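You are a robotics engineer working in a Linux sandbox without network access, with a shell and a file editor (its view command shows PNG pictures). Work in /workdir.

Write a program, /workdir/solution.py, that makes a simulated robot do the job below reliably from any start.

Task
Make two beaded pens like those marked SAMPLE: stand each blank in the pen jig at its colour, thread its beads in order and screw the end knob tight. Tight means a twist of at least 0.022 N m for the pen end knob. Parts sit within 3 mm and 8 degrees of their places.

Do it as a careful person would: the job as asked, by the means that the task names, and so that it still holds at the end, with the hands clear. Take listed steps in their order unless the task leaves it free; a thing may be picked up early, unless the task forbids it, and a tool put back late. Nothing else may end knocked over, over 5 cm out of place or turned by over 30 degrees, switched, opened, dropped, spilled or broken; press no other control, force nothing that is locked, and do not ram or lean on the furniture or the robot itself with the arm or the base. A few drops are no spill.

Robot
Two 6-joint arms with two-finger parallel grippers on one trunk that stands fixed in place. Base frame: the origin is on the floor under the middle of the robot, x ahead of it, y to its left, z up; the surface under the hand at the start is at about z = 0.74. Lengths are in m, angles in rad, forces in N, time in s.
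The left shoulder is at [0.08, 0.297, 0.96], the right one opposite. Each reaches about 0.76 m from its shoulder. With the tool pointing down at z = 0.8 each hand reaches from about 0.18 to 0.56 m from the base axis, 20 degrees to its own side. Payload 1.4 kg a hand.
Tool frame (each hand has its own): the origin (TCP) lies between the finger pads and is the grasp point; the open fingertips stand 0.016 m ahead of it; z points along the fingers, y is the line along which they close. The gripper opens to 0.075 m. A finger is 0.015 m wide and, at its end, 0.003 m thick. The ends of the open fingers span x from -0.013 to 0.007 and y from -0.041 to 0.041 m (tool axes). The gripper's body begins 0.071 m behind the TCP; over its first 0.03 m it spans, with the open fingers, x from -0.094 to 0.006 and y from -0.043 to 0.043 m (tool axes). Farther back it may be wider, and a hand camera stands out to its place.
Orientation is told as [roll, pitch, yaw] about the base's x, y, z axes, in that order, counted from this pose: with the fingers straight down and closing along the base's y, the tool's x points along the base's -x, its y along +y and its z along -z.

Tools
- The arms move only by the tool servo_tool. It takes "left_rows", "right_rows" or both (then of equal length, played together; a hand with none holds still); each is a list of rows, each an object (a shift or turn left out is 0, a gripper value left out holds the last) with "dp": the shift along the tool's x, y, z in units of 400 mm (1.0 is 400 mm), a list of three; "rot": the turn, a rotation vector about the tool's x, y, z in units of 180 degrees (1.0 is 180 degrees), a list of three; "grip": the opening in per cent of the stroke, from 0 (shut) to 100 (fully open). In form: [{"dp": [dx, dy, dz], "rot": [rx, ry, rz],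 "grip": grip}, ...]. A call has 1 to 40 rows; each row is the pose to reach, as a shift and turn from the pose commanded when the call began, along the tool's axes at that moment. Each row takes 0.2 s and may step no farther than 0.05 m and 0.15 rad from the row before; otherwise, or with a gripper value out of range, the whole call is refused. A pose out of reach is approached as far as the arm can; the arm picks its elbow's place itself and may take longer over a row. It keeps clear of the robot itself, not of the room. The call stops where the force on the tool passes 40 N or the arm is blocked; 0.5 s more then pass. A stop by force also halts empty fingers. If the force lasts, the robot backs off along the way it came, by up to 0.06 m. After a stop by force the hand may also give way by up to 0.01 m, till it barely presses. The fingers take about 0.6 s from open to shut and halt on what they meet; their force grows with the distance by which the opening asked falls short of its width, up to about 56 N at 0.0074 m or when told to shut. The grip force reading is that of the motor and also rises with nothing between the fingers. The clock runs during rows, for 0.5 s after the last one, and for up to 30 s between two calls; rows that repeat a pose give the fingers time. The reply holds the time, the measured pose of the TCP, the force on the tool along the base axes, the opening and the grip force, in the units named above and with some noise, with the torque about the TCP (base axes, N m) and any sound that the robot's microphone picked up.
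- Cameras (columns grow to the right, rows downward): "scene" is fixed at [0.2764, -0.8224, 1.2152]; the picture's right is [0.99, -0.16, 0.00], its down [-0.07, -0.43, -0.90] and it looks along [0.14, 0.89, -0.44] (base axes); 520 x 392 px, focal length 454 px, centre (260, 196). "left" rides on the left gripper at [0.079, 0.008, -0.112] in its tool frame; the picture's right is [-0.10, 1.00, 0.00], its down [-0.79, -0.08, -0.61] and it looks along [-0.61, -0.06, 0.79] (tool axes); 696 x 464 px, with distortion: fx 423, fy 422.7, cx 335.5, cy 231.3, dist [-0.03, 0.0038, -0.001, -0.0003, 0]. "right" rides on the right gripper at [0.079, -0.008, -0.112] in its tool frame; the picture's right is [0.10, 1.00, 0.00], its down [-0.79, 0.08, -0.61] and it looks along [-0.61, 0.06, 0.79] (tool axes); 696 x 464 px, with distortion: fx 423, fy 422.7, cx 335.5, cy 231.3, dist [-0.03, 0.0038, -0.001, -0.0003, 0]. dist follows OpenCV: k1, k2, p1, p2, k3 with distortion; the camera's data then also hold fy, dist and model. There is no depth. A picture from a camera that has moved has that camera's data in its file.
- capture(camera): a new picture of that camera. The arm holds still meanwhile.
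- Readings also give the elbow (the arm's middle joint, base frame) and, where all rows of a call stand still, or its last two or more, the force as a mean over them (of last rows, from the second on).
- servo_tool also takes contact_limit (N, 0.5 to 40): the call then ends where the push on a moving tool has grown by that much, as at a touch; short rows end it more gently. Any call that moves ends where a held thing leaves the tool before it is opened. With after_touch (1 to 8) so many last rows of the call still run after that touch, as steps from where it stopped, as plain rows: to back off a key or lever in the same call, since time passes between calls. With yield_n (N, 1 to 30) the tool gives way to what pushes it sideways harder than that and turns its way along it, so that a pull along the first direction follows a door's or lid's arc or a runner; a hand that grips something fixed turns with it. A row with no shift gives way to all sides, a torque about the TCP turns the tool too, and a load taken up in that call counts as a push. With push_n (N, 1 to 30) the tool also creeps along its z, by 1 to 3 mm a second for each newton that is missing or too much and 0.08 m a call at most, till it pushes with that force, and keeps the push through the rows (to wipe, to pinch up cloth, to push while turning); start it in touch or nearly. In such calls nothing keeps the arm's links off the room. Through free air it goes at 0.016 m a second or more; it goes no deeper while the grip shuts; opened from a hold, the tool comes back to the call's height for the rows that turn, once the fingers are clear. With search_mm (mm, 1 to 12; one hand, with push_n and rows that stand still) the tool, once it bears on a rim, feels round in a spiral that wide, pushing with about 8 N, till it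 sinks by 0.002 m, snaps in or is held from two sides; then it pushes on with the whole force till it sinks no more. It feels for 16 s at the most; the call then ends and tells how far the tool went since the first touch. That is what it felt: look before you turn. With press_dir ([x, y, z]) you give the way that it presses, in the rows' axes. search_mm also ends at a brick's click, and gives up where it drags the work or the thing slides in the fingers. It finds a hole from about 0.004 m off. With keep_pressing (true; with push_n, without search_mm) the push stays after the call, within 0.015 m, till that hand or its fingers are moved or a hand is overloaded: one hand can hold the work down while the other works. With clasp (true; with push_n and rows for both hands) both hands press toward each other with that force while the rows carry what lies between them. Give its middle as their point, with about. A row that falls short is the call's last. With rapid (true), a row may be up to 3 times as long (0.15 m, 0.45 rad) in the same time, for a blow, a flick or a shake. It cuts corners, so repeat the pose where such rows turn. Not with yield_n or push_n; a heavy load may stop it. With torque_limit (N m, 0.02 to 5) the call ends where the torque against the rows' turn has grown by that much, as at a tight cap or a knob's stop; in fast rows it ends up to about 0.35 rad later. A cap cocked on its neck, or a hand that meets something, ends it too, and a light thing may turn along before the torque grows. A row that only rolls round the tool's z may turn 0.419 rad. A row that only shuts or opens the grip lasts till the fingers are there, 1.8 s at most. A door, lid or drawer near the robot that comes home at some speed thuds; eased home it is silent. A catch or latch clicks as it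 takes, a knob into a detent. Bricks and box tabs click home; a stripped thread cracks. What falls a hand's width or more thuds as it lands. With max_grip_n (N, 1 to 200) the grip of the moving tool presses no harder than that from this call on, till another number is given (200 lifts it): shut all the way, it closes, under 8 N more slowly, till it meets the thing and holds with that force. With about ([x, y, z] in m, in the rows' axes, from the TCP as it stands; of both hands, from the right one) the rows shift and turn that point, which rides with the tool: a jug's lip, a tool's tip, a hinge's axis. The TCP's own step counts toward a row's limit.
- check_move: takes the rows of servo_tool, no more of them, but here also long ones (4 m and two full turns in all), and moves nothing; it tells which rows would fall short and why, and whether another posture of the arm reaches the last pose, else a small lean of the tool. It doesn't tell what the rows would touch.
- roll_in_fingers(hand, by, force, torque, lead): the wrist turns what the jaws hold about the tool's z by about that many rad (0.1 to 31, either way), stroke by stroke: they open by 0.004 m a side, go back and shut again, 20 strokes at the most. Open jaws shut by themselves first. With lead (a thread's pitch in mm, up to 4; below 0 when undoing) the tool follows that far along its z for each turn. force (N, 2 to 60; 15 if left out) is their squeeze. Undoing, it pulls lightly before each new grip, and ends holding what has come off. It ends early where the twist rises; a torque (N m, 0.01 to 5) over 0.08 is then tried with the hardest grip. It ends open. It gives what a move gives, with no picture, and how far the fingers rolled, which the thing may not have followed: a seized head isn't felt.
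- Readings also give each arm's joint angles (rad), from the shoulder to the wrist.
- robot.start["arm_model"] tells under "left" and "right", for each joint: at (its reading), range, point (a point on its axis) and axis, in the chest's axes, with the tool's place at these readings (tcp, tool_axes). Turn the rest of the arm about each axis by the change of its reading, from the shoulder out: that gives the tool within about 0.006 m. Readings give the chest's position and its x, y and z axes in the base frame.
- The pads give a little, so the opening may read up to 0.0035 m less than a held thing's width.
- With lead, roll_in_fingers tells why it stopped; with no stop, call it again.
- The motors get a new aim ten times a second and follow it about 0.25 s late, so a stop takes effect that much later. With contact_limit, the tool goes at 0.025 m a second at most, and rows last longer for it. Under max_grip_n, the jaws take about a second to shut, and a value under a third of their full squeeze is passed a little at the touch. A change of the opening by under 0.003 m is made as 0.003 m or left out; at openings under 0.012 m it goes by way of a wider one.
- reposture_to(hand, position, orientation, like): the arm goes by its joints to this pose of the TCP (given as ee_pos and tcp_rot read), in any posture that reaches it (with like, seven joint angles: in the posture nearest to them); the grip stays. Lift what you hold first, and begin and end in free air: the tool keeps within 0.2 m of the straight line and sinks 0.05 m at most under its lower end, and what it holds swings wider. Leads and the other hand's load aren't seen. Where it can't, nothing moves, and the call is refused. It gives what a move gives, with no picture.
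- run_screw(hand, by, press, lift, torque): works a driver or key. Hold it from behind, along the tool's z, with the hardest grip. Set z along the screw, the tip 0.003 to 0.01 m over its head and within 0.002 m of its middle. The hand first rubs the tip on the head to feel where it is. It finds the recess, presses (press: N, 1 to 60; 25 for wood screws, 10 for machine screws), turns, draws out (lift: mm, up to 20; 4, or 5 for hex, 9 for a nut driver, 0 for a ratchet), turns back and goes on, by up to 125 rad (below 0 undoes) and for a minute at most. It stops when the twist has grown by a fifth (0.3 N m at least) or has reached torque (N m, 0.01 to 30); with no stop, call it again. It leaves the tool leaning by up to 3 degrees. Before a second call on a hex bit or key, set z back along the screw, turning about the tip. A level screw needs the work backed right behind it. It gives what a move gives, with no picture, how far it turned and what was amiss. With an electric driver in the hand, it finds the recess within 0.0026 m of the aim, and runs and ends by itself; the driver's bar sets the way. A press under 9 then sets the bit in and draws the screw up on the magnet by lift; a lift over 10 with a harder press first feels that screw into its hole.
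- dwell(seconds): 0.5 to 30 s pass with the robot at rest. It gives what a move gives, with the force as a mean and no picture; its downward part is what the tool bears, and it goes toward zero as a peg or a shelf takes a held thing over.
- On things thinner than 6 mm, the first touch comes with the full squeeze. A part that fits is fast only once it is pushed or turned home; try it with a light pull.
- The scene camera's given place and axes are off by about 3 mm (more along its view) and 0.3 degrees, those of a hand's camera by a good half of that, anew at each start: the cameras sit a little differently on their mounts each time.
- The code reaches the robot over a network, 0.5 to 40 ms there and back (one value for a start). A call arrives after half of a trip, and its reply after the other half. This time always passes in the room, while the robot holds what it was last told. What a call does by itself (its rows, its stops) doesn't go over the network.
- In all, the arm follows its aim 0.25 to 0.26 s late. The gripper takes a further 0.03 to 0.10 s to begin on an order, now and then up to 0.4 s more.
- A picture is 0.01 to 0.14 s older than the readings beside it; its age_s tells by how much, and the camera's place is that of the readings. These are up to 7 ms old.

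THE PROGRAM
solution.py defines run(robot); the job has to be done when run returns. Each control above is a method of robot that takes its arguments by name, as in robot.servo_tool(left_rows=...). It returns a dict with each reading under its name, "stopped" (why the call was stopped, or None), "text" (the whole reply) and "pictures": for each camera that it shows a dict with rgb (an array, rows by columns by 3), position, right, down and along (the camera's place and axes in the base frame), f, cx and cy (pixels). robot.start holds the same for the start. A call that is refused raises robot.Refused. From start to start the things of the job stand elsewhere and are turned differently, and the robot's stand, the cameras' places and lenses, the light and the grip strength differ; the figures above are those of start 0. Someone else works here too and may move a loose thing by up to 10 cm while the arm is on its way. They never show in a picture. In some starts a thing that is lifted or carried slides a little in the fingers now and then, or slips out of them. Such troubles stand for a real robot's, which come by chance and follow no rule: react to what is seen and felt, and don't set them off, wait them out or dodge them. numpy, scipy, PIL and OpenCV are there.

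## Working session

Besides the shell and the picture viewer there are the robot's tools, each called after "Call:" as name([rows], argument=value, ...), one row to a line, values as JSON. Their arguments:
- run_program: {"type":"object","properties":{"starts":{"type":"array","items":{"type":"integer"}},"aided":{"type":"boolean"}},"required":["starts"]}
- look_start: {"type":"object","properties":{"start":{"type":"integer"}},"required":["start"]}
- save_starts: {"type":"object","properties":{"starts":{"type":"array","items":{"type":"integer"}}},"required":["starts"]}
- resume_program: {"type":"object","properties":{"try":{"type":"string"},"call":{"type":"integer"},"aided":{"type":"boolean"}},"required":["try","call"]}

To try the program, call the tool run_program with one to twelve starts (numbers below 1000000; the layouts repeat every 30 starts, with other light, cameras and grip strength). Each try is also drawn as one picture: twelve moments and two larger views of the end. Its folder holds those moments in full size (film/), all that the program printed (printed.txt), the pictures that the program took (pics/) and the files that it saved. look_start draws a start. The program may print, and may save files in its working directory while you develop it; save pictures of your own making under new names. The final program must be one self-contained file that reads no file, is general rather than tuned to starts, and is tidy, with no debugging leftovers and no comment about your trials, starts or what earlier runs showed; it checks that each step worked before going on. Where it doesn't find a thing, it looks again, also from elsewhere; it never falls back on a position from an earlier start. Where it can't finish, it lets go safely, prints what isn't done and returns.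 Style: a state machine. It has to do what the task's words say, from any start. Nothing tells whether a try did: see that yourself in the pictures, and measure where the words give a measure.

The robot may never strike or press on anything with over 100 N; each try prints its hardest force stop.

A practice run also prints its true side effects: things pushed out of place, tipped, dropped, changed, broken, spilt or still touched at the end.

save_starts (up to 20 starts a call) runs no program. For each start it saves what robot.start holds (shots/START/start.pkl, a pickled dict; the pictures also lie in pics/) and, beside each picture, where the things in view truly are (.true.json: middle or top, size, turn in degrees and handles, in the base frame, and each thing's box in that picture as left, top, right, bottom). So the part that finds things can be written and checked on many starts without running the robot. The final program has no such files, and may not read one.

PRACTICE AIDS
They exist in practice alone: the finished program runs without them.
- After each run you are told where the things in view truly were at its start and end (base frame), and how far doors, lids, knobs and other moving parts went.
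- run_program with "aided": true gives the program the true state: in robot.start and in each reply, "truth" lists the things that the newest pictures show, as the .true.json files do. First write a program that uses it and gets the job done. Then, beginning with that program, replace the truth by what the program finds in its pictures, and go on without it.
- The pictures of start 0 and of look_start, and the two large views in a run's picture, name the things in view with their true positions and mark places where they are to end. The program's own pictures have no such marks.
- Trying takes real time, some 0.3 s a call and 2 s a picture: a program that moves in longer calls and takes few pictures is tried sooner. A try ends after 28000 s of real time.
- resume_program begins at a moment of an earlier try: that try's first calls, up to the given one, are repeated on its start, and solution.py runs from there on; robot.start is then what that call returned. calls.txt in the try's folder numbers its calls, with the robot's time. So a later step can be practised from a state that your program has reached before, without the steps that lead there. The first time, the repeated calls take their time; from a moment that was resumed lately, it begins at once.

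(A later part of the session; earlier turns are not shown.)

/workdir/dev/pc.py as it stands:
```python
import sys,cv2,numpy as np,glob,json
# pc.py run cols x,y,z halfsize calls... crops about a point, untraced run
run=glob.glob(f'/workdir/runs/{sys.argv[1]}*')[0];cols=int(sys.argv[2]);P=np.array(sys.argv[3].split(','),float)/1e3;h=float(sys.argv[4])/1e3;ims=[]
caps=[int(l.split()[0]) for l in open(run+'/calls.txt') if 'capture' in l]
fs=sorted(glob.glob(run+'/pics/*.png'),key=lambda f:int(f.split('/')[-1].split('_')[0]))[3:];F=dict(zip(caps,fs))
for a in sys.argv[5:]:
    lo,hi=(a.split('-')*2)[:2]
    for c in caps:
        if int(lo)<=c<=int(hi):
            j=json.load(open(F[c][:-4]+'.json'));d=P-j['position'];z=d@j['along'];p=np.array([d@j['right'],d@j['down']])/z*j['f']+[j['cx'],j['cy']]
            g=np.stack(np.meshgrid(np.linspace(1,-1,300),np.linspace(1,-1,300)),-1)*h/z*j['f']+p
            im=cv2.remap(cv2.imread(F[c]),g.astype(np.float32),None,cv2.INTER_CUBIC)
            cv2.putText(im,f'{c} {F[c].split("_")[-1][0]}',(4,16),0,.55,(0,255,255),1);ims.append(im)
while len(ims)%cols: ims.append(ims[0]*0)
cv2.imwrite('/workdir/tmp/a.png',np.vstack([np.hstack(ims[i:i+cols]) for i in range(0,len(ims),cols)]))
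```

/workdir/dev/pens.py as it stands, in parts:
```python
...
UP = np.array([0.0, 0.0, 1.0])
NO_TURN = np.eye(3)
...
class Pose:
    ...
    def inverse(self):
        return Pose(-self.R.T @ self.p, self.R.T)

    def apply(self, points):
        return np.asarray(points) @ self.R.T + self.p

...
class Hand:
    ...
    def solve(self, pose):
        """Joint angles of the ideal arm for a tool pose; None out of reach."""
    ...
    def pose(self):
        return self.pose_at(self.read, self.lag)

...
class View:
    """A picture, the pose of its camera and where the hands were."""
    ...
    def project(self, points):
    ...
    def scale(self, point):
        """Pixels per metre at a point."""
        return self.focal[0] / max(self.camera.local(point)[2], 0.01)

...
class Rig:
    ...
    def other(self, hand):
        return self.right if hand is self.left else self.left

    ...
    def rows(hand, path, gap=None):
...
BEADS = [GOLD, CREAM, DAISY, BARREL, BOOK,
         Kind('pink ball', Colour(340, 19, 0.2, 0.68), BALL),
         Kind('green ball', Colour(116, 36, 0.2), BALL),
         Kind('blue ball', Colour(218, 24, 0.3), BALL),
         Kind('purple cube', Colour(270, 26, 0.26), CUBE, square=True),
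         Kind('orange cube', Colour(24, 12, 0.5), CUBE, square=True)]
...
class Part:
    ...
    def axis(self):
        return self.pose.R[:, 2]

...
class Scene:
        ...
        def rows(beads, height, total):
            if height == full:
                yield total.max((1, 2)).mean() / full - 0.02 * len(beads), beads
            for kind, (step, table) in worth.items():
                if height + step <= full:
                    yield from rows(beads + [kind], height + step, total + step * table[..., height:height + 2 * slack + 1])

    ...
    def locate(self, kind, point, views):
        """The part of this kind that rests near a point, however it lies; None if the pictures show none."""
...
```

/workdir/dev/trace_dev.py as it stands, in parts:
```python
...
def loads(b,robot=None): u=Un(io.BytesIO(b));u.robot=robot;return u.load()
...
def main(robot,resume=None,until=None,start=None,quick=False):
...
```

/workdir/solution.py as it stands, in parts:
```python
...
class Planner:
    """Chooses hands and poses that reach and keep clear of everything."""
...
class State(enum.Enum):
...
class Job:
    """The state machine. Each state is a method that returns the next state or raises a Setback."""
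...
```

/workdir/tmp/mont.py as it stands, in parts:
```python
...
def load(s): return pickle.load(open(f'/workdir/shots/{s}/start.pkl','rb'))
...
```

Call:
run_program(starts=[180,181,182,183,184,185,186,187,188,189])

```text
start 180: the program ran to its end; ended at 1801 s after 1237 calls; force stops 0; side effects: none; picture: runs/087_start180/film.png
truly, at the start (base frame, m): pink pen blank middle [0.628, 0.148, 0.827], turned -69.0 degrees; cream ball bead middle [0.507, -0.273, 0.756], turned -90.0 degrees; gold spacer bead middle [0.331, -0.286, 0.744], turned -99.0 degrees; red book bead middle [0.427, 0.199, 0.759], turned -85.0 degrees; gold spacer bead middle [0.435, -0.091, 0.744], turned 151.0 degrees; pink ball bead middle [0.433, 0.034, 0.748], turned 176.0 degrees; teal pen blank middle [0.606, 0.204, 0.827], turned -69.0 degrees; purple cube bead middle [0.431, 0.153, 0.755], turned -85.0 degrees; yellow daisy bead middle [0.397, -0.357, 0.745], turned 22.0 degrees; white barrel bead middle [0.39, -0.192, 0.75], turned 99.0 degrees; gold spacer bead middle [0.447, -0.168, 0.752], turned 131.0 degrees; green ball bead middle [0.623, 0.038, 0.748], turned 132.0 degrees; pen end knob middle [0.423, 0.244, 0.756], turned -85.0 degrees; pen end knob middle [0.383, 0.149, 0.756], turned -85.0 degrees; blue ball bead middle [0.375, 0.24, 0.756], turned -85.0 degrees; bead board middle [0.405, 0.174, 0.746], turned -85.0 degrees
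truly, at the end (base frame, m): pink pen blank middle [0.497, -0.006, 0.828], turned -140.0 degrees; cream ball bead middle [0.497, -0.006, 0.842], turned -86.0 degrees; gold spacer bead middle [0.495, -0.075, 0.884], turned -95.0 degrees; red book bead middle [0.497, -0.008, 0.869], turned -148.0 degrees; gold spacer bead middle [0.497, -0.007, 0.854], turned 135.0 degrees; pink ball bead middle [0.496, -0.008, 0.896], turned 163.0 degrees; teal pen blank middle [0.497, -0.075, 0.828], turned -81.0 degrees; purple cube bead middle [0.496, -0.075, 0.841], turned -142.0 degrees; yellow daisy bead middle [0.496, -0.075, 0.854], turned 41.0 degrees; white barrel bead middle [0.495, -0.075, 0.869], turned 81.0 degrees; gold spacer bead middle [0.496, -0.008, 0.884], turned 133.0 degrees; green ball bead middle [0.495, -0.076, 0.896], turned 93.0 degrees; pen end knob middle [0.495, -0.075, 0.913], turned -66.0 degrees; pen end knob middle [0.497, -0.008, 0.913], turned -67.0 degrees; blue ball bead middle [0.374, 0.239, 0.756], turned -85.0 degrees; letter f block middle [0.453, 0.335, 0.752], turned -95.0 degrees
The cream ball of the pink pen stands 1.7 mm off the rod.
The pink pen is done.
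The teal pen is done.

start 181: the program ran to its end; ended at 1854 s after 1252 calls; force stops 0; side effects: none; picture: runs/087_start181/film.png
truly, at the start (base frame, m): pink pen blank middle [0.64, 0.003, 0.827], turned -89.0 degrees; cream ball bead middle [0.47, -0.26, 0.749], turned 15.0 degrees; gold spacer bead middle [0.368, -0.295, 0.752], turned -36.0 degrees; red book bead middle [0.543, 0.109, 0.751], turned 36.0 degrees; gold spacer bead middle [0.604, -0.115, 0.744], turned 174.0 degrees; pink ball bead middle [0.434, -0.049, 0.748], turned -141.0 degrees; teal pen blank middle [0.639, 0.063, 0.827], turned -89.0 degrees; purple cube bead middle [0.446, 0.069, 0.755], turned 180.0 degrees; yellow daisy bead middle [0.534, -0.414, 0.745], turned -87.0 degrees; white barrel bead middle [0.551, -0.202, 0.75], turned -9.0 degrees; gold spacer bead middle [0.355, -0.149, 0.752], turned 22.0 degrees; green ball bead middle [0.508, 0.036, 0.748], turned -17.0 degrees; pen end knob middle [0.546, 0.071, 0.748], turned -146.0 degrees; pen end knob middle [0.389, 0.086, 0.756], turned -82.0 degrees; blue ball bead middle [0.376, 0.178, 0.756], turned -82.0 degrees; bead board middle [0.41, 0.112, 0.746], turned -82.0 degrees
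truly, at the end (base frame, m): pink pen blank middle [0.497, -0.054, 0.828], turned -94.0 degrees; cream ball bead middle [0.497, -0.054, 0.842], turned 143.0 degrees; gold spacer bead middle [0.497, -0.054, 0.854], turned -14.0 degrees; red book bead middle [0.496, -0.053, 0.869], turned 45.0 degrees; gold spacer bead middle [0.495, -0.053, 0.884], turned 176.0 degrees; pink ball bead middle [0.495, -0.053, 0.896], turned -149.0 degrees; teal pen blank middle [0.497, -0.126, 0.828], turned -84.0 degrees; purple cube bead middle [0.497, -0.127, 0.841], turned 92.0 degrees; yellow daisy bead middle [0.496, -0.127, 0.854], turned -56.0 degrees; white barrel bead middle [0.496, -0.127, 0.869], turned 6.0 degrees; gold spacer bead middle [0.496, -0.127, 0.884], turned 19.0 degrees; green ball bead middle [0.496, -0.127, 0.896], turned -57.0 degrees; pen end knob middle [0.495, -0.127, 0.913], turned -112.0 degrees; pen end knob middle [0.495, -0.054, 0.913], turned -52.0 degrees; orange cube bead middle [0.361, -0.232, 0.755], turned -93.0 degrees; letter l block middle [0.453, 0.345, 0.752], turned -94.0 degrees
inspect: the gold spacer is no longer where it was
The pink pen is done.
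The teal pen is done.

start 182: the program ran to its end; ended at 1473 s after 1155 calls; force stops 0; side effects: none; picture: runs/087_start182/film.png
truly, at the start (base frame, m): pink pen blank middle [0.625, 0.035, 0.827], turned -98.0 degrees; cream ball bead middle [0.554, -0.321, 0.748], turned 37.0 degrees; gold spacer bead middle [0.435, -0.388, 0.752], turned 98.0 degrees; red book bead middle [0.491, 0.168, 0.759], turned -96.0 degrees; gold spacer bead middle [0.539, -0.193, 0.744], turned -177.0 degrees; pink ball bead middle [0.415, -0.002, 0.748], turned -96.0 degrees; teal pen blank middle [0.633, 0.094, 0.827], turned -98.0 degrees; purple cube bead middle [0.515, 0.106, 0.752], turned 38.0 degrees; yellow daisy bead middle [0.495, -0.497, 0.745], turned 49.0 degrees; white barrel bead middle [0.365, -0.292, 0.758], turned 70.0 degrees; gold spacer bead middle [0.368, -0.339, 0.752], turned -131.0 degrees; green ball bead middle [0.48, 0.076, 0.756], turned -96.0 degrees; pen end knob middle [0.496, 0.213, 0.756], turned -96.0 degrees; pen end knob middle [0.438, 0.127, 0.756], turned -96.0 degrees; blue ball bead middle [0.448, 0.219, 0.756], turned -96.0 degrees; bead board middle [0.464, 0.147, 0.746], turned -96.0 degrees
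truly, at the end (base frame, m): pink pen blank middle [0.497, -0.056, 0.828], turned -99.0 degrees; cream ball bead middle [0.497, -0.057, 0.842], turned 66.0 degrees; gold spacer bead middle [0.495, -0.058, 0.884], turned 135.0 degrees; red book bead middle [0.496, -0.058, 0.869], turned -135.0 degrees; gold spacer bead middle [0.496, -0.057, 0.854], turned 179.0 degrees; pink ball bead middle [0.495, -0.058, 0.896], turned -112.0 degrees; teal pen blank middle [0.499, -0.125, 0.828], turned -101.0 degrees; purple cube bead middle [0.345, 0.0, 0.747], turned -40.0 degrees; yellow daisy bead middle [0.495, -0.497, 0.745], turned 49.0 degrees; white barrel bead middle [0.365, -0.292, 0.758], turned 70.0 degrees; gold spacer bead middle [0.368, -0.339, 0.752], turned -131.0 degrees; green ball bead middle [0.48, 0.076, 0.756], turned -96.0 degrees; pen end knob middle [0.495, -0.058, 0.913], turned -53.0 degrees; pen end knob middle [0.438, 0.127, 0.756], turned -96.0 degrees; orange cube bead middle [0.399, -0.361, 0.755], turned -52.0 degrees; bead board middle [0.404, -0.328, 0.746], turned -52.0 degrees
thread: the purple cube does not go on the rod
thread: the purple cube does not go on the rod
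thread: the purple cube does not go on the rod
thread: the purple cube does not go on the rod
The pink pen is done.
Not done: the teal pen lacks purple cube, yellow daisy, white barrel, gold spacer, green ball, end knob.

start 183: the program ran to its end; ended at 1662 s after 1073 calls; force stops 0; side effects: none; picture: runs/087_start183/film.png
truly, at the start (base frame, m): pink pen blank middle [0.666, 0.026, 0.827], turned -75.0 degrees; cream ball bead middle [0.389, -0.317, 0.756], turned -106.0 degrees; gold spacer bead middle [0.53, -0.37, 0.744], turned -114.0 degrees; red book bead middle [0.459, 0.084, 0.759], turned -132.0 degrees; gold spacer bead middle [0.592, -0.18, 0.744], turned -117.0 degrees; pink ball bead middle [0.348, -0.112, 0.748], turned -3.0 degrees; teal pen blank middle [0.65, 0.084, 0.827], turned -75.0 degrees; purple cube bead middle [0.421, 0.068, 0.755], turned 174.0 degrees; yellow daisy bead middle [0.538, -0.423, 0.745], turned -56.0 degrees; white barrel bead middle [0.372, -0.205, 0.758], turned 65.0 degrees; gold spacer bead middle [0.358, -0.249, 0.752], turned 179.0 degrees; green ball bead middle [0.486, -0.036, 0.748], turned -66.0 degrees; pen end knob middle [0.485, 0.134, 0.756], turned 132.0 degrees; pen end knob middle [0.374, 0.062, 0.756], turned 117.0 degrees; blue ball bead middle [0.423, 0.157, 0.756], turned -105.0 degrees; bead board middle [0.429, 0.084, 0.746], turned -105.0 degrees
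truly, at the end (base frame, m): pink pen blank middle [0.497, -0.106, 0.828], turned -80.0 degrees; cream ball bead middle [0.497, -0.106, 0.842], turned -86.0 degrees; gold spacer bead middle [0.496, -0.107, 0.884], turned -79.0 degrees; red book bead middle [0.497, -0.106, 0.869], turned -165.0 degrees; gold spacer bead middle [0.497, -0.106, 0.854], turned -117.0 degrees; pink ball bead middle [0.496, -0.107, 0.896], turned -15.0 degrees; teal pen blank middle [0.497, -0.175, 0.828], turned -91.0 degrees; purple cube bead middle [0.496, -0.175, 0.841], turned 100.0 degrees; yellow daisy bead middle [0.496, -0.175, 0.854], turned -34.0 degrees; white barrel bead middle [0.496, -0.175, 0.869], turned 60.0 degrees; gold spacer bead middle [0.496, -0.176, 0.884], turned -176.0 degrees; green ball bead middle [0.497, -0.176, 0.896], turned -1.0 degrees; pen end knob middle [0.496, -0.175, 0.913], turned 157.0 degrees; pen end knob middle [0.495, -0.107, 0.913], turned 148.0 degrees; orange cube bead middle [0.343, -0.303, 0.755], turned -106.0 degrees; bead board middle [0.372, -0.287, 0.746], turned -106.0 degrees
The pink pen is done.
The teal pen is done.

start 184: the program ran to its end; ended at 1891 s after 1257 calls; force stops 0; side effects: none; picture: runs/087_start184/film.png
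truly, at the start (base frame, m): pink pen blank middle [0.669, 0.016, 0.827], turned -90.0 degrees; cream ball bead middle [0.479, -0.351, 0.748], turned -167.0 degrees; gold spacer bead middle [0.387, -0.251, 0.752], turned -69.0 degrees; red book bead middle [0.547, 0.19, 0.751], turned 151.0 degrees; gold spacer bead middle [0.634, -0.061, 0.744], turned -39.0 degrees; pink ball bead middle [0.377, -0.011, 0.748], turned 175.0 degrees; teal pen blank middle [0.669, 0.076, 0.827], turned -90.0 degrees; purple cube bead middle [0.512, 0.099, 0.747], turned -95.0 degrees; yellow daisy bead middle [0.59, -0.35, 0.745], turned 135.0 degrees; white barrel bead middle [0.491, -0.164, 0.75], turned -12.0 degrees; gold spacer bead middle [0.354, -0.165, 0.752], turned -69.0 degrees; green ball bead middle [0.545, -0.021, 0.748], turned 7.0 degrees; pen end knob middle [0.427, 0.272, 0.756], turned -76.0 degrees; pen end knob middle [0.402, 0.171, 0.756], turned -76.0 degrees; blue ball bead middle [0.381, 0.261, 0.756], turned -76.0 degrees; bead board middle [0.42, 0.199, 0.746], turned -76.0 degrees
truly, at the end (base frame, m): pink pen blank middle [0.497, -0.006, 0.828], turned -98.0 degrees; cream ball bead middle [0.497, -0.006, 0.842], turned -133.0 degrees; gold spacer bead middle [0.496, -0.078, 0.884], turned -13.0 degrees; red book bead middle [0.496, -0.006, 0.869], turned 143.0 degrees; gold spacer bead middle [0.496, -0.006, 0.884], turned -34.0 degrees; pink ball bead middle [0.496, -0.006, 0.896], turned 150.0 degrees; teal pen blank middle [0.497, -0.076, 0.828], turned -78.0 degrees; purple cube bead middle [0.497, -0.077, 0.841], turned -134.0 degrees; yellow daisy bead middle [0.496, -0.077, 0.854], turned 165.0 degrees; white barrel bead middle [0.496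, -0.077, 0.869], turned -15.0 degrees; gold spacer bead middle [0.497, -0.006, 0.854], turned -56.0 degrees; green ball bead middle [0.495, -0.078, 0.896], turned 23.0 degrees; pen end knob middle [0.495, -0.077, 0.913], turned -52.0 degrees; pen end knob middle [0.495, -0.006, 0.913], turned -40.0 degrees; blue ball bead middle [0.38, 0.259, 0.756], turned -76.0 degrees; orange cube bead middle [0.37, -0.208, 0.755], turned -69.0 degrees
pick: the fingers did not close on the green ball as expected
The pink pen is done.
The teal pen is done.

start 185: the program ran to its end; ended at 1777 s after 1201 calls; force stops 0; side effects: none; picture: runs/087_start185/film.png
truly, at the start (base frame, m): pink pen blank middle [0.686, 0.018, 0.827], turned -77.0 degrees; cream ball bead middle [0.507, -0.323, 0.756], turned -90.0 degrees; gold spacer bead middle [0.426, -0.446, 0.744], turned 28.0 degrees; red book bead middle [0.498, 0.12, 0.749], turned 137.0 degrees; gold spacer bead middle [0.593, -0.18, 0.744], turned 55.0 degrees; pink ball bead middle [0.393, 0.007, 0.748], turned 147.0 degrees; teal pen blank middle [0.673, 0.077, 0.827], turned -77.0 degrees; purple cube bead middle [0.442, 0.115, 0.755], turned -110.0 degrees; yellow daisy bead middle [0.649, -0.378, 0.745], turned 109.0 degrees; white barrel bead middle [0.341, -0.261, 0.75], turned -56.0 degrees; gold spacer bead middle [0.416, -0.276, 0.744], turned 148.0 degrees; green ball bead middle [0.604, 0.031, 0.748], turned 135.0 degrees; pen end knob middle [0.483, 0.191, 0.756], turned 90.0 degrees; pen end knob middle [0.397, 0.131, 0.756], turned -110.0 degrees; letter r block middle [0.453, 0.405, 0.752], turned -85.0 degrees; letter l block middle [0.453, 0.345, 0.752], turned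 -94.0 degrees
truly, at the end (base frame, m): pink pen blank middle [0.497, -0.055, 0.828], turned -80.0 degrees; cream ball bead middle [0.496, -0.055, 0.842], turned -62.0 degrees; gold spacer bead middle [0.495, -0.124, 0.884], turned 27.0 degrees; red book bead middle [0.496, -0.055, 0.869], turned 141.0 degrees; gold spacer bead middle [0.496, -0.055, 0.854], turned 73.0 degrees; pink ball bead middle [0.495, -0.055, 0.896], turned 134.0 degrees; teal pen blank middle [0.497, -0.124, 0.828], turned -104.0 degrees; purple cube bead middle [0.496, -0.125, 0.841], turned 154.0 degrees; yellow daisy bead middle [0.495, -0.124, 0.854], turned 100.0 degrees; white barrel bead middle [0.495, -0.124, 0.869], turned -93.0 degrees; gold spacer bead middle [0.495, -0.055, 0.884], turned 179.0 degrees; green ball bead middle [0.494, -0.124, 0.896], turned 82.0 degrees; pen end knob middle [0.495, -0.124, 0.913], turned 68.0 degrees; pen end knob middle [0.494, -0.054, 0.913], turned -50.0 degrees; orange cube bead middle [0.459, -0.323, 0.755], turned -90.0 degrees; bead board middle [0.483, -0.299, 0.746], turned -90.0 degrees
The pink pen is done.
The teal pen is done.

start 186: the program ran to its end; ended at 1772 s after 1151 calls; force stops 0; side effects: none; picture: runs/087_start186/film.png
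truly, at the start (base frame, m): pink pen blank middle [0.695, -0.084, 0.827], turned -76.0 degrees; cream ball bead middle [0.588, -0.38, 0.748], turned -10.0 degrees; gold spacer bead middle [0.388, -0.445, 0.752], turned -100.0 degrees; red book bead middle [0.538, 0.093, 0.749], turned 160.0 degrees; gold spacer bead middle [0.399, -0.149, 0.744], turned 86.0 degrees; pink ball bead middle [0.322, -0.098, 0.748], turned 62.0 degrees; teal pen blank middle [0.68, -0.026, 0.827], turned -76.0 degrees; purple cube bead middle [0.592, -0.03, 0.747], turned -79.0 degrees; yellow daisy bead middle [0.539, -0.484, 0.745], turned -133.0 degrees; white barrel bead middle [0.334, -0.228, 0.75], turned -78.0 degrees; gold spacer bead middle [0.43, -0.353, 0.752], turned 29.0 degrees; green ball bead middle [0.518, -0.002, 0.756], turned 116.0 degrees; pen end knob middle [0.492, 0.135, 0.756], turned -88.0 degrees; pen end knob middle [0.472, 0.015, 0.756], turned 148.0 degrees; blue ball bead middle [0.444, 0.133, 0.756], turned -88.0 degrees; letter f block middle [0.453, 0.235, 0.752], turned -95.0 degrees
truly, at the end (base frame, m): pink pen blank middle [0.499, -0.106, 0.828], turned -79.0 degrees; cream ball bead middle [0.499, -0.107, 0.842], turned 13.0 degrees; gold spacer bead middle [0.495, -0.176, 0.884], turned -97.0 degrees; red book bead middle [0.498, -0.108, 0.869], turned -41.0 degrees; gold spacer bead middle [0.498, -0.107, 0.854], turned 96.0 degrees; pink ball bead middle [0.499, -0.109, 0.896], turned 51.0 degrees; teal pen blank middle [0.497, -0.175, 0.828], turned -82.0 degrees; purple cube bead middle [0.496, -0.176, 0.841], turned -73.0 degrees; yellow daisy bead middle [0.496, -0.176, 0.854], turned -104.0 degrees; white barrel bead middle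 [0.496, -0.176, 0.869], turned -100.0 degrees; gold spacer bead middle [0.499, -0.108, 0.884], turned 67.0 degrees; green ball bead middle [0.495, -0.176, 0.896], turned 109.0 degrees; pen end knob middle [0.495, -0.176, 0.913], turned -64.0 degrees; pen end knob middle [0.499, -0.108, 0.913], turned -171.0 degrees; orange cube bead middle [0.396, -0.4, 0.755], turned -100.0 degrees; bead board middle [0.423, -0.381, 0.746], turned -100.0 degrees
The pink pen is done.
The teal pen is done.

start 187: the program ran to its end; ended at 1928 s after 1347 calls; force stops 0; side effects: none; picture: runs/087_start187/film.png
truly, at the start (base frame, m): pink pen blank middle [0.67, 0.009, 0.827], turned -107.0 degrees; cream ball bead middle [0.457, -0.248, 0.756], turned -69.0 degrees; gold spacer bead middle [0.463, -0.306, 0.752], turned -110.0 degrees; red book bead middle [0.512, 0.19, 0.759], turned 139.0 degrees; gold spacer bead middle [0.536, -0.206, 0.744], turned 121.0 degrees; pink ball bead middle [0.425, 0.044, 0.748], turned -146.0 degrees; teal pen blank middle [0.688, 0.066, 0.827], turned -107.0 degrees; purple cube bead middle [0.486, 0.156, 0.755], turned -109.0 degrees; yellow daisy bead middle [0.438, -0.369, 0.745], turned -96.0 degrees; white barrel bead middle [0.44, -0.051, 0.75], turned -112.0 degrees; gold spacer bead middle [0.396, -0.222, 0.752], turned -69.0 degrees; green ball bead middle [0.565, -0.02, 0.748], turned 154.0 degrees; pen end knob middle [0.527, 0.231, 0.756], turned -26.0 degrees; pen end knob middle [0.44, 0.171, 0.756], turned -109.0 degrees; blue ball bead middle [0.47, 0.258, 0.756], turned -109.0 degrees; bead board middle [0.47, 0.185, 0.746], turned -109.0 degrees
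truly, at the end (base frame, m): pink pen blank middle [0.497, -0.005, 0.828], turned -135.0 degrees; cream ball bead middle [0.497, -0.005, 0.842], turned -56.0 degrees; gold spacer bead middle [0.496, -0.073, 0.884], turned -89.0 degrees; red book bead middle [0.496, -0.005, 0.869], turned 113.0 degrees; gold spacer bead middle [0.496, -0.005, 0.854], turned 132.0 degrees; pink ball bead middle [0.496, -0.004, 0.896], turned -152.0 degrees; teal pen blank middle [0.497, -0.074, 0.828], turned -148.0 degrees; purple cube bead middle [0.497, -0.073, 0.841], turned 169.0 degrees; yellow daisy bead middle [0.497, -0.074, 0.854], turned -123.0 degrees; white barrel bead middle [0.496, -0.073, 0.869], turned -177.0 degrees; gold spacer bead middle [0.496, -0.005, 0.884], turned -56.0 degrees; green ball bead middle [0.496, -0.072, 0.896], turned 86.0 degrees; pen end knob middle [0.495, -0.072, 0.913], turned -114.0 degrees; pen end knob middle [0.495, -0.005, 0.913], turned -76.0 degrees; orange cube bead middle [0.412, -0.265, 0.755], turned -69.0 degrees; bead board middle [0.427, -0.235, 0.746], turned -69.0 degrees
The pink pen is done.
The teal pen is done.

start 188: the program ran to its end; ended at 2163 s after 1527 calls; force stops 0; side effects: none; picture: runs/087_start188/film.png
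truly, at the start (base frame, m): pink pen blank middle [0.625, 0.092, 0.827], turned -123.0 degrees; cream ball bead middle [0.531, -0.256, 0.749], turned -132.0 degrees; gold spacer bead middle [0.441, -0.33, 0.752], turned -58.0 degrees; red book bead middle [0.514, 0.171, 0.759], turned 21.0 degrees; gold spacer bead middle [0.392, -0.189, 0.752], turned -112.0 degrees; pink ball bead middle [0.434, 0.01, 0.748], turned -37.0 degrees; teal pen blank middle [0.657, 0.143, 0.827], turned -123.0 degrees; purple cube bead middle [0.519, 0.122, 0.755], turned 23.0 degrees; yellow daisy bead middle [0.618, -0.399, 0.745], turned -19.0 degrees; white barrel bead middle [0.369, -0.213, 0.758], turned -58.0 degrees; gold spacer bead middle [0.393, -0.252, 0.752], turned -58.0 degrees; green ball bead middle [0.638, -0.082, 0.748], turned -149.0 degrees; pen end knob middle [0.541, 0.216, 0.756], turned -93.0 degrees; pen end knob middle [0.325, -0.035, 0.748], turned 38.0 degrees; orange cube bead middle [0.417, -0.291, 0.755], turned -58.0 degrees; bead board middle [0.425, -0.259, 0.746], turned -58.0 degrees
truly, at the end (base frame, m): pink pen blank middle [0.498, -0.056, 0.828], turned 178.0 degrees; cream ball bead middle [0.498, -0.056, 0.842], turned -72.0 degrees; gold spacer bead middle [0.497, -0.057, 0.854], turned -46.0 degrees; red book bead middle [0.497, -0.057, 0.869], turned -86.0 degrees; gold spacer bead middle [0.501, -0.125, 0.884], turned -94.0 degrees; pink ball bead middle [0.497, -0.057, 0.896], turned -81.0 degrees; teal pen blank middle [0.499, -0.125, 0.828], turned -129.0 degrees; purple cube bead middle [0.5, -0.125, 0.841], turned 24.0 degrees; yellow daisy bead middle [0.5, -0.125, 0.854], turned 2.0 degrees; white barrel bead middle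 [0.5, -0.125, 0.869], turned -63.0 degrees; gold spacer bead middle [0.497, -0.057, 0.884], turned -79.0 degrees; green ball bead middle [0.501, -0.125, 0.896], turned -165.0 degrees; pen end knob middle [0.497, -0.057, 0.913], turned -63.0 degrees; pen end knob middle [0.5, -0.126, 0.913], turned 63.0 degrees; orange cube bead middle [0.416, -0.29, 0.755], turned -58.0 degrees; bead board middle [0.424, -0.258, 0.746], turned -59.0 degrees
thread: the gold spacer does not go on the rod
inspect: the green ball is no longer where it was
The pink pen is done.
The teal pen is done.

start 189: the program ran to its end; ended at 1719 s after 1135 calls; force stops 0; side effects: none; picture: runs/087_start189/film.png
truly, at the start (base frame, m): pink pen blank middle [0.717, -0.11, 0.827], turned -105.0 degrees; cream ball bead middle [0.41, -0.363, 0.756], turned -87.0 degrees; gold spacer bead middle [0.365, -0.412, 0.752], turned -87.0 degrees; red book bead middle [0.65, -0.01, 0.751], turned -122.0 degrees; gold spacer bead middle [0.38, -0.276, 0.752], turned -16.0 degrees; pink ball bead middle [0.454, -0.031, 0.748], turned -65.0 degrees; teal pen blank middle [0.733, -0.052, 0.827], turned -105.0 degrees; purple cube bead middle [0.499, 0.088, 0.755], turned -88.0 degrees; yellow daisy bead middle [0.424, -0.4, 0.753], turned 20.0 degrees; white barrel bead middle [0.393, -0.182, 0.75], turned -73.0 degrees; gold spacer bead middle [0.359, -0.32, 0.752], turned -87.0 degrees; green ball bead middle [0.394, -0.088, 0.748], turned 157.0 degrees; pen end knob middle [0.516, 0.164, 0.756], turned 30.0 degrees; pen end knob middle [0.451, 0.087, 0.756], turned -88.0 degrees; letter r block middle [0.453, 0.355, 0.752], turned -85.0 degrees; letter l block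 middle [0.453, 0.295, 0.752], turned -94.0 degrees
truly, at the end (base frame, m): pink pen blank middle [0.497, -0.104, 0.828], turned -103.0 degrees; cream ball bead middle [0.497, -0.103, 0.842], turned -63.0 degrees; gold spacer bead middle [0.496, -0.103, 0.854], turned -18.0 degrees; red book bead middle [0.496, -0.103, 0.869], turned -139.0 degrees; gold spacer bead middle [0.496, -0.103, 0.884], turned 41.0 degrees; pink ball bead middle [0.496, -0.103, 0.896], turned -72.0 degrees; teal pen blank middle [0.498, -0.175, 0.828], turned -109.0 degrees; purple cube bead middle [0.497, -0.174, 0.841], turned -74.0 degrees; yellow daisy bead middle [0.498, -0.174, 0.854], turned 55.0 degrees; white barrel bead middle [0.498, -0.174, 0.869], turned -77.0 degrees; gold spacer bead middle [0.498, -0.174, 0.884], turned -70.0 degrees; green ball bead middle [0.498, -0.174, 0.896], turned 143.0 degrees; pen end knob middle [0.497, -0.175, 0.913], turned 64.0 degrees; pen end knob middle [0.496, -0.103, 0.913], turned -51.0 degrees; orange cube bead middle [0.361, -0.365, 0.755], turned -87.0 degrees; bead board middle [0.384, -0.34, 0.746], turned -87.0 degrees
The pink pen is done.
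The teal pen is done.
```

```bash
cd /workdir; cat > tmp/q9.py <<'EOF'
import glob,json,numpy as np,sys
run=glob.glob(f'/workdir/runs/{sys.argv[1]}*')[0]
caps=[int(l.split()[0]) for l in open(run+'/calls.txt') if 'capture' in l]
fs=sorted(glob.glob(run+'/pics/*.png'),key=lambda f:int(f.split('/')[-1].split('_')[0]))[3:];print(len(caps),len(fs))
for P in sys.argv[2:]:
    P=np.array(P.split(','),float)/1e3;o=[]
    for c,f in zip(caps,fs):
        j=json.load(open(f[:-4]+'.json'));d=P-j['position'];z=d@j['along']
        if 0<z<.26 and np.hypot(d@j['right'],d@j['down'])<.025: o.append(c)
    print(P,o)
EOF
python tmp/q9.py 087_start182 515,106,752 345,0,747 498,-125,915
```

```text
349 349
[0.515 0.106 0.752] [430]
[0.345 0.    0.747] [683, 689, 705]
[ 0.498 -0.125  0.915] [57, 140, 456, 498, 514, 526, 544, 571, 598, 626, 647, 669, 726, 735, 738, 759, 769, 775, 778, 786, 793, 795, 796, 800, 803, 804, 806, 807, 854, 874, 889, 896, 904, 914, 920, 921, 923, 924, 928, 931, 932, 934, 935, 999, 1031, 1150]
```

```bash
cd /workdir; rm -f tmp/a.png; python dev/pc.py 087_start182 6 515,106,752 20 424-446; cp tmp/a.png tmp/a1.png; python dev/pc.py 087_start182 6 345,0,747 20 680-720;cp tmp/a.png tmp/a2.png; python dev/pc.py 087_start182 6 498,-125,915 28 456-472; python - <<'EOF'
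import cv2,numpy as np
a=[cv2.imread(f'/workdir/tmp/{n}.png') for n in('a1','a2','a')];print([x.shape for x in a])
im=np.vstack([a[0][:300],a[1][:600],a[2][:600]]);cv2.imwrite('/workdir/tmp/b.png',cv2.resize(im,None,fx=.7,fy=.7,interpolation=cv2.INTER_AREA))
EOF
```

```text
[(300, 1800, 3), (600, 1800, 3), (300, 1800, 3)]
```

View /workdir/tmp/b.png

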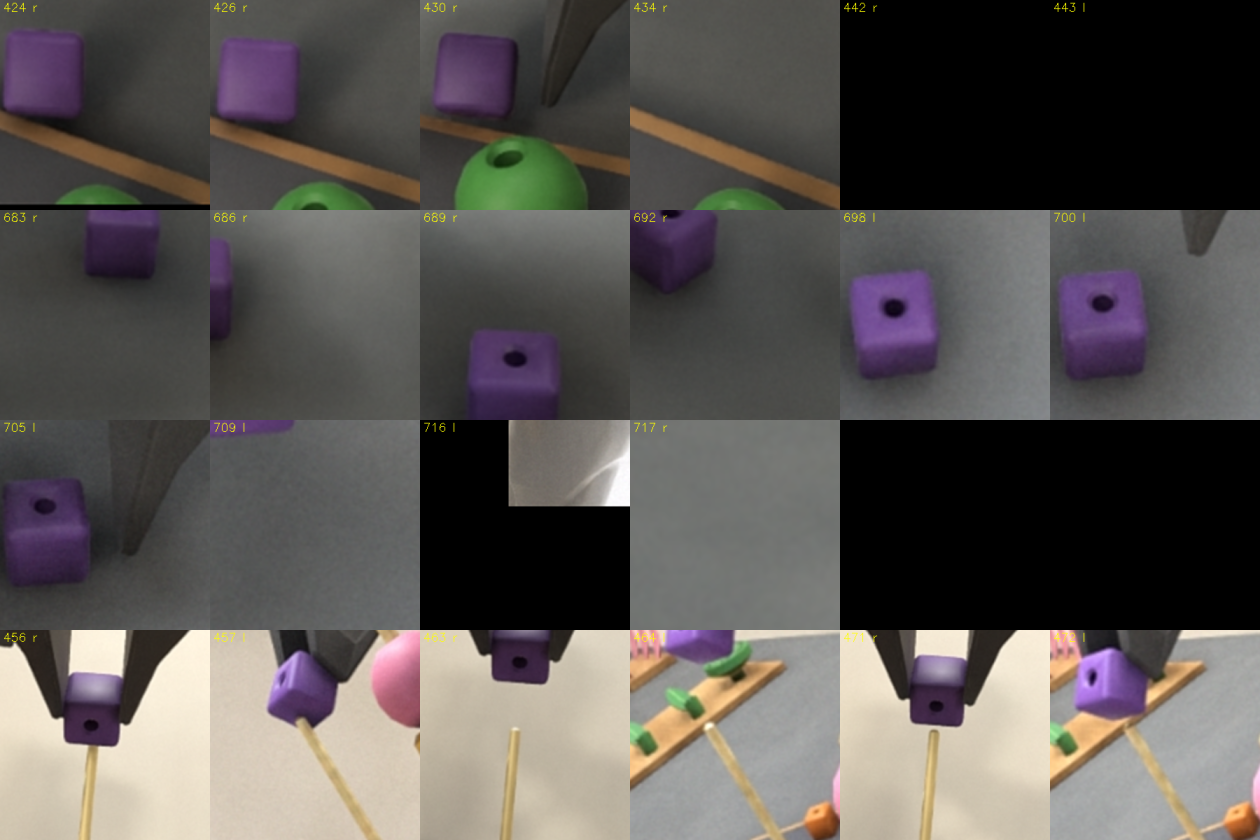

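```bash
cd /workdir; rm -f tmp/a.png tmp/b.png; python dev/pc.py 087_start182 6 515,106,752 22 400-422; cp tmp/a.png tmp/a1.png; python dev/pc.py 087_start182 6 498,-125,915 28 716-780; python - <<'EOF'
import cv2,numpy as np
a=[cv2.imread(f'/workdir/tmp/{n}.png') for n in('a1','a')];print([x.shape for x in a])
im=np.vstack([a[0][-300:],a[1][:1200]]);cv2.imwrite('/workdir/tmp/b.png',cv2.resize(im,None,fx=.7,fy=.7,interpolation=cv2.INTER_AREA))
EOF
```

```text
[(300, 1800, 3), (1200, 1800, 3)]
```

View /workdir/tmp/b.png

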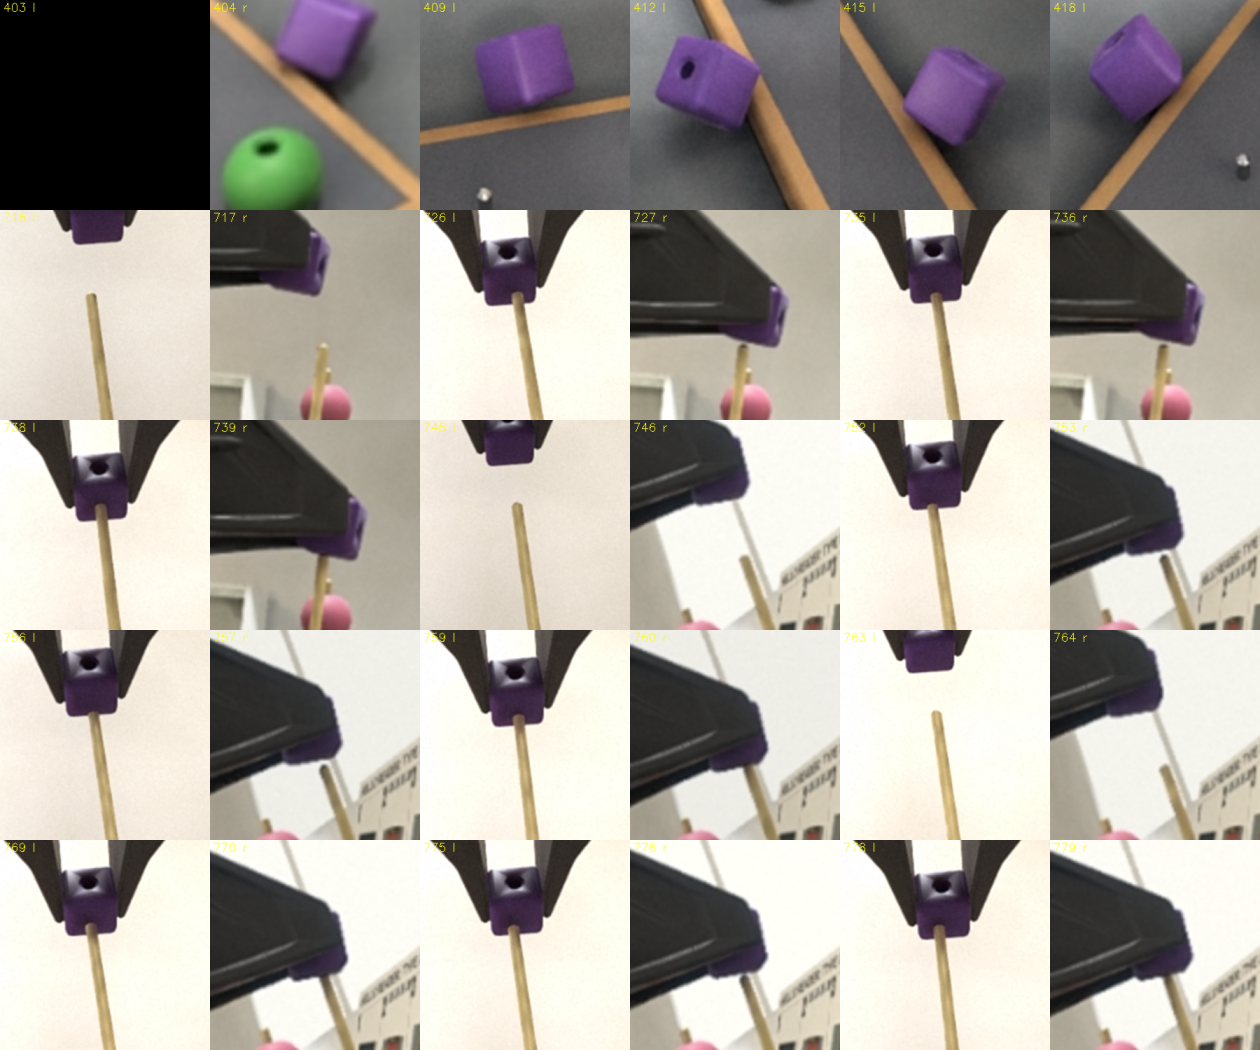

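```bash
cd /workdir; ls runs/*/v/*.jpg 2>/dev/null | wc -l; cat > dev/insp.py <<'EOF'
import sys;sys.path.insert(0,'/workdir/dev')
import trace_dev
from trace_dev import *
def run(robot):
    todo=[('teal',0),('pink',2),('pink',0),('pink',4),('teal',4),('teal',2),('teal',1),('pink',1)][::-1]
    def choose(self):
        self.part=None
        if not todo: return State.DONE
        self.step=todo.pop();return State.INSPECT
    Job.choose=choose;Job.recover=choose;Planner.hemmed_in=lambda *a:False
    trace_dev.main(robot)
    print(*[l.strip()[:90] for l in open('log.txt') if 'locate purple' in l],sep='\n')
EOF
printf "import sys;sys.path.insert(0,'/workdir/dev')\nfrom insp import run\n" > solution.py; python -c "import solution"
```

```text
21829
```

Call:
run_program(starts=[182], aided=true)

```text
start 182: the program ran to its end; ended at 170 s after 119 calls; force stops 0; side effects: none; picture: runs/088_start182/film.png
truly, at the start (base frame, m): pink pen blank middle [0.625, 0.035, 0.827], turned -98.0 degrees; cream ball bead middle [0.554, -0.321, 0.748], turned 37.0 degrees; gold spacer bead middle [0.435, -0.388, 0.752], turned 98.0 degrees; red book bead middle [0.491, 0.168, 0.759], turned -96.0 degrees; gold spacer bead middle [0.539, -0.193, 0.744], turned -177.0 degrees; pink ball bead middle [0.415, -0.002, 0.748], turned -96.0 degrees; teal pen blank middle [0.633, 0.094, 0.827], turned -98.0 degrees; purple cube bead middle [0.515, 0.106, 0.752], turned 38.0 degrees; yellow daisy bead middle [0.495, -0.497, 0.745], turned 49.0 degrees; white barrel bead middle [0.365, -0.292, 0.758], turned 70.0 degrees; gold spacer bead middle [0.368, -0.339, 0.752], turned -131.0 degrees; green ball bead middle [0.48, 0.076, 0.756], turned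 -96.0 degrees; pen end knob middle [0.496, 0.213, 0.756], turned -96.0 degrees; pen end knob middle [0.438, 0.127, 0.756], turned -96.0 degrees; blue ball bead middle [0.448, 0.219, 0.756], turned -96.0 degrees; bead board middle [0.464, 0.147, 0.746], turned -96.0 degrees
truly, at the end (base frame, m): pink pen blank middle [0.625, 0.035, 0.827], turned -98.0 degrees; cream ball bead middle [0.554, -0.321, 0.748], turned 37.0 degrees; gold spacer bead middle [0.435, -0.388, 0.752], turned 98.0 degrees; red book bead middle [0.491, 0.168, 0.759], turned -96.0 degrees; gold spacer bead middle [0.539, -0.193, 0.744], turned -177.0 degrees; pink ball bead middle [0.415, -0.002, 0.748], turned -96.0 degrees; teal pen blank middle [0.633, 0.094, 0.827], turned -98.0 degrees; purple cube bead middle [0.515, 0.106, 0.752], turned 38.0 degrees; yellow daisy bead middle [0.495, -0.497, 0.745], turned 49.0 degrees; white barrel bead middle [0.365, -0.292, 0.758], turned 70.0 degrees; gold spacer bead middle [0.368, -0.339, 0.752], turned -131.0 degrees; green ball bead middle [0.48, 0.076, 0.756], turned -96.0 degrees; pen end knob middle [0.496, 0.213, 0.756], turned -96.0 degrees; pen end knob middle [0.438, 0.127, 0.756], turned -96.0 degrees; bead board middle [0.404, -0.328, 0.746], turned -52.0 degrees; orange cube bead middle [0.399, -0.361, 0.755], turned -52.0 degrees

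SUM calls 119 t 170 real 167 pens {} tight set() setbacks []
65 locate purple cube q1.68 at[514.  106.5 751.1] tilt46 e[-1.   0.5 -0.9] T40
71 locate purple cube q1.61 at[513.8 106.2 751.4] tilt42 e[-1.2  0.2 -0.6] T40
```

```bash
cd /workdir; cp dev/sol_087.py solution.py; grep -E "locate" runs/088_start182/log.txt | grep -v None | cut -c1-100
```

```text
   65 locate purple cube q1.68 at[514.  106.5 751.1] tilt46 e[-1.   0.5 -0.9] T40
   71 locate purple cube q1.61 at[513.8 106.2 751.4] tilt42 e[-1.2  0.2 -0.6] T40
   77 locate red book q2.19 at[490.2 167.1 757.6] tilt0 e[-0.8 -0.9 -1.4] T0
   85 locate cream ball q1.81 at[ 553.7 -320.4  746. ] tilt0 e[-0.3  0.6 -2. ] T0
   91 locate pink ball q2.20 at[413.8  -1.4 748.7] tilt0 e[-1.2  0.6  0.7] T0
   99 locate green ball q2.21 at[479.4  76.  755.2] tilt0 e[-0.6 -0.  -0.8] T0
   107 locate cream ball q1.16 at[ 366.3 -292.2  759.4] tilt0 e[-187.7   28.8   11.4] T0
   107 locate white barrel q1.66 at[ 365.5 -291.3  758.8] tilt0 e[0.5 0.7 0.8] T0
   113 locate yellow daisy q1.94 at[ 495.8 -496.3  743.6] tilt0 e[ 0.8  0.7 -1.4] T0
   119 locate gold spacer q1.96 at[ 538.3 -192.3  742.9] tilt0 e[-0.7  0.7 -1.1] T0
   119 locate yellow daisy q0.95 at[ 537.8 -192.6  742.4] tilt0 e[ 42.8 304.4  -2.6] T0
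```

```bash
cd /workdir; sed -n '/    def look(/,/^    def /p' src/30* | head -24; grep -n "def \|^class" src/20*| cut -c1-110; sed -n '/^class View/,/def project/p' src/30* | head -24; cat $(ls runs/087_start182/pics/*.json | tail -1) | tr -d ' \n' | cut -c1-400; ls -d runs/*/v/60.jpg runs/*/v/61.jpg runs/*/v/62.jpg 2>/dev/null | cut -d/ -f2 | sort -u | tr '\n' ' '
```

```text
    def look(self, name):
        return View(self.robot.capture(camera=name)['pictures'][name], name, self.hands)

    @staticmethod
    def rows(hand, path, gap=None):
21:def finger_corners(gap, sign, first=0, last=None):
26:def finger_spheres():
44:class Hand:
47:    def __init__(self, name, chest):
64:    def chain(self, q):
78:    def solve(self, pose):
98:    def error(self, q):
110:    def true_joints(self, q, lag=0.0):
115:    def pose_at(self, q, lag=0.0):
119:    def pose(self):
123:    def aim(self):
126:    def joints_for(self, pose, margin=0.03):
134:    def reach(self, pose):
140:        def miss(q):
152:    def freedom(q):
156:    def strain(q):
160:    def tool_spheres(self, gap):
165:    def spheres(self, q, gap, loaded=False):
177:class Solid:
189:    def around(cls, points):
194:    def frame(self):
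198:    def halves(self):
202:    def corners(self):
205:    def may_hide(self, point, eye):
211:class Space:
214:    def __init__(self, solids=()):
218:    def distances(self, spheres):
227:    def clearance(self, spheres, table=True):
232:def separation(a, b):
class View:
    """A picture, the pose of its camera and where the hands were."""

    def __init__(self, picture, name, hands):
        self.name = name
        self.rgb = np.asarray(picture['rgb'])
        self.focal = np.array([picture['f'], picture.get('fy', picture['f'])])
        self.centre = np.array([picture['cx'], picture['cy']])
        self.dist = np.array(picture.get('dist', np.zeros(5)), float)
        axes = Rotation.from_matrix(np.array([picture[k] for k in ('right', 'down', 'along')]).T).as_matrix()
        self.camera = Pose(np.array(picture['position'], float), axes)
        self.arms = {h.name: (h.read.copy(), h.lag, h.gap) for h in hands}
        self.tools = {}
        self.place(hands)

    def place(self, hands):
        """Work out the true poses of the tools and of the camera from the calibration."""
        for hand in hands:
            q, lag, gap = self.arms[hand.name]
            self.tools[hand.name] = (hand.pose_at(q, lag), gap)
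            if hand.name == self.name:
                self.camera = self.tools[hand.name][0] @ hand.mount
                self.gain = hand.gain

{"position":[0.309,-0.329,0.8741],"right":[-0.7476,0.6568,-0.0989],"down":[-0.3593,-0.2746,0.8919],"along":[0.5586,0.7023,0.4413],"f":423.0,"cx":335.5,"cy":231.3,"fy":422.7,"dist":[-0.03,0.0038,-0.001,-0.0003,0],"model":"radial","age_s":0.037}
021_start0 022_start0 025_start0 025_start1 025_start2 025_start3 026_start1 026_start10 026_start13 026_start16 026_start17 026_start18 026_start2 026_start20 026_start22 026_start28 026_start5 026_start8 027_start10 027_start18 027_start20 027_start22 027_start28 028_start3 028_start4 028_start7 028_start9 035_start30 035_start31 035_start33 035_start35 035_start48 038_start60 038_start67 039_start61 039_start62 039_start63 039_start65 039_start70 039_start76 039_start78 039_start97 041_start41 041_start47 041_start50 041_start52 043_start36 043_start42 043_start43 043_start44 043_start45 043_start49 049_start34 049_start38 049_start39 049_start51 049_start53 049_start54 049_start55 049_start56 052_start59 052_start66 052_start71 052_start73 052_start75 052_start80 052_start81 052_start84 052_start85 052_start87 055_start103 055_start117 055_start64 055_start72 055_start74 055_start77 055_start79 055_start82 055_start83 055_start89 083_start150 083_start151 083_start152 083_start153 083_start154 083_start155 083_start156 083_start177 088_start182 
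```

```bash
cd /workdir; cat > dev/rv.py <<'EOF'
"""views rebuilt from an untraced run's pictures"""
import sys,glob,json;sys.path.insert(0,'/workdir/dev')
from trace_dev import *
def rebuild(run,job,calls):
    run=glob.glob(f'/workdir/runs/{run}*')[0]
    caps=[int(l.split()[0]) for l in open(run+'/calls.txt') if 'capture' in l]
    F=dict(zip(caps,sorted(glob.glob(run+'/pics/*.png'),key=lambda f:int(f.split('/')[-1].split('_')[0]))[3:]));out=[]
    for c in calls:
        j=json.load(open(F[c][:-4]+'.json'));j['rgb']=cv2.imread(F[c])[...,::-1].copy();name=F[c].split('_')[-1][:-4]
        hand=getattr(job.rig,name);s=hand.side
        m=Pose(np.array([.079,.008*s,-.112]),Rotation.from_matrix(np.array([[-.1*s,1,0],[-.79,-.08*s,-.61],[-.61,-.06*s,.79]]).T).as_matrix())
        if hasattr(hand,'nominal'): m=hand.nominal
        cam=Pose(np.array(j['position']),Rotation.from_matrix(np.array([j[k] for k in('right','down','along')]).T).as_matrix())
        hand.read=hand.solve(cam@m.inverse());hand.lag=0;o=job.rig.other(hand);o.read=o.rest.copy()
        v=View(j,name,job.rig.hands);v.call=c;out.append(v)
    return out
def draw(views,part,n=200,h=.018):
    ims=[]
    for v in views:
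        c=v.project(part.pose.p);k=n/2/(h*v.scale(part.pose.p));M=np.array([[k,0,n/2-k*c[0]],[0,k,n/2-k*c[1]]])
        im=cv2.warpAffine(v.rgb[...,::-1].copy(),M,(n,n),flags=cv2.INTER_CUBIC);f=lambda P:np.int32((v.project(P)-c)*k+n/2)
        cv2.polylines(im,[cv2.convexHull(f(part.pose.apply(part.kind.points)))],True,(0,255,0))
        for e in(-1,1):
            m=part.pose.apply(e*part.kind.height/2*UP)
            if e*part.axis@(v.camera.p-m)>0: cv2.circle(im,tuple(f(m[None])[0].tolist()),2,(0,255,255),-1)
        ims.append(im)
    return np.hstack(ims)
if __name__=='__main__':
    job,_=loads(open('/workdir/runs/088_start182/ck/57_choose.pkl','rb').read());cube=next(k for k in BEADS if k.name=='purple cube');rows=[]
    for calls,p in(((409,412,415,418),(.515,.106,.752)),((683,686,689,692),(.345,0,.7475))):
        vs=rebuild('087_start182',job,calls)
        for n in(2,4):
            r=job.scene.locate(cube,np.array(p),vs[:n]);print(n,r and (r.pose.p*1e3,r.axis*10,round(r.quality,2)))
        rows.append(draw(vs,r or Part(cube,Pose(np.array(p),NO_TURN))))
    cv2.imwrite('/workdir/tmp/a.png',np.vstack(rows))
EOF
rm -f tmp/a.png; python dev/rv.py; sed -n 47,62p src/20*
```

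```text
2 (array([515.3, 107.8, 751.5]), array([-5.8, -2.1, -7.9]), np.float64(1.51))
4 (array([515.9, 107.4, 751.4]), array([-6.2, -0.7, -7.8]), np.float64(1.52))
2 (array([335.9,  15.2, 748.9]), array([-4.7,  8.8,  0. ]), np.float64(1.22))
4 (array([337.5,  11.5, 750.3]), array([ 0.,  0., 10.]), np.float64(1.28))
    def __init__(self, name, chest):
        self.name = name
        self.side = 1 if name == 'left' else -1
        self.base = np.array([0.06, 0.3 * self.side, 0.0]) + chest
        self.tool_at_zero = np.array([[1.0, 0, 0], [0, 0, -self.side], [0, self.side, 0]])
        self.mount = Pose(np.array([0.079, 0.0078 * self.side, -0.1124]), rot_exp(CAMERA_TURN[name]))
        self.offsets = np.zeros(6)      # true minus read zero of each joint
        self.shift = np.zeros(3)        # true minus read place of the whole arm
        self.gain = np.ones(3)          # takes the colour cast out of its camera's pictures
        self.lag = 0.0          # the side of its play on which the first joint rests
        self.told = None        # commanded joint angles
        self.adrift = False     # a stop has left the commanded angles in doubt
        self.read = None        # joint angles that the motors report
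        self.gap = FULL_GAP
        self.rest = self.solve(Pose(np.array([0.29, 0.33 * self.side, 1.0]), attitude(0, 0.3)))
        self.load = np.zeros((0, 4))    # spheres, in tool axes, around what the fingers hold
```

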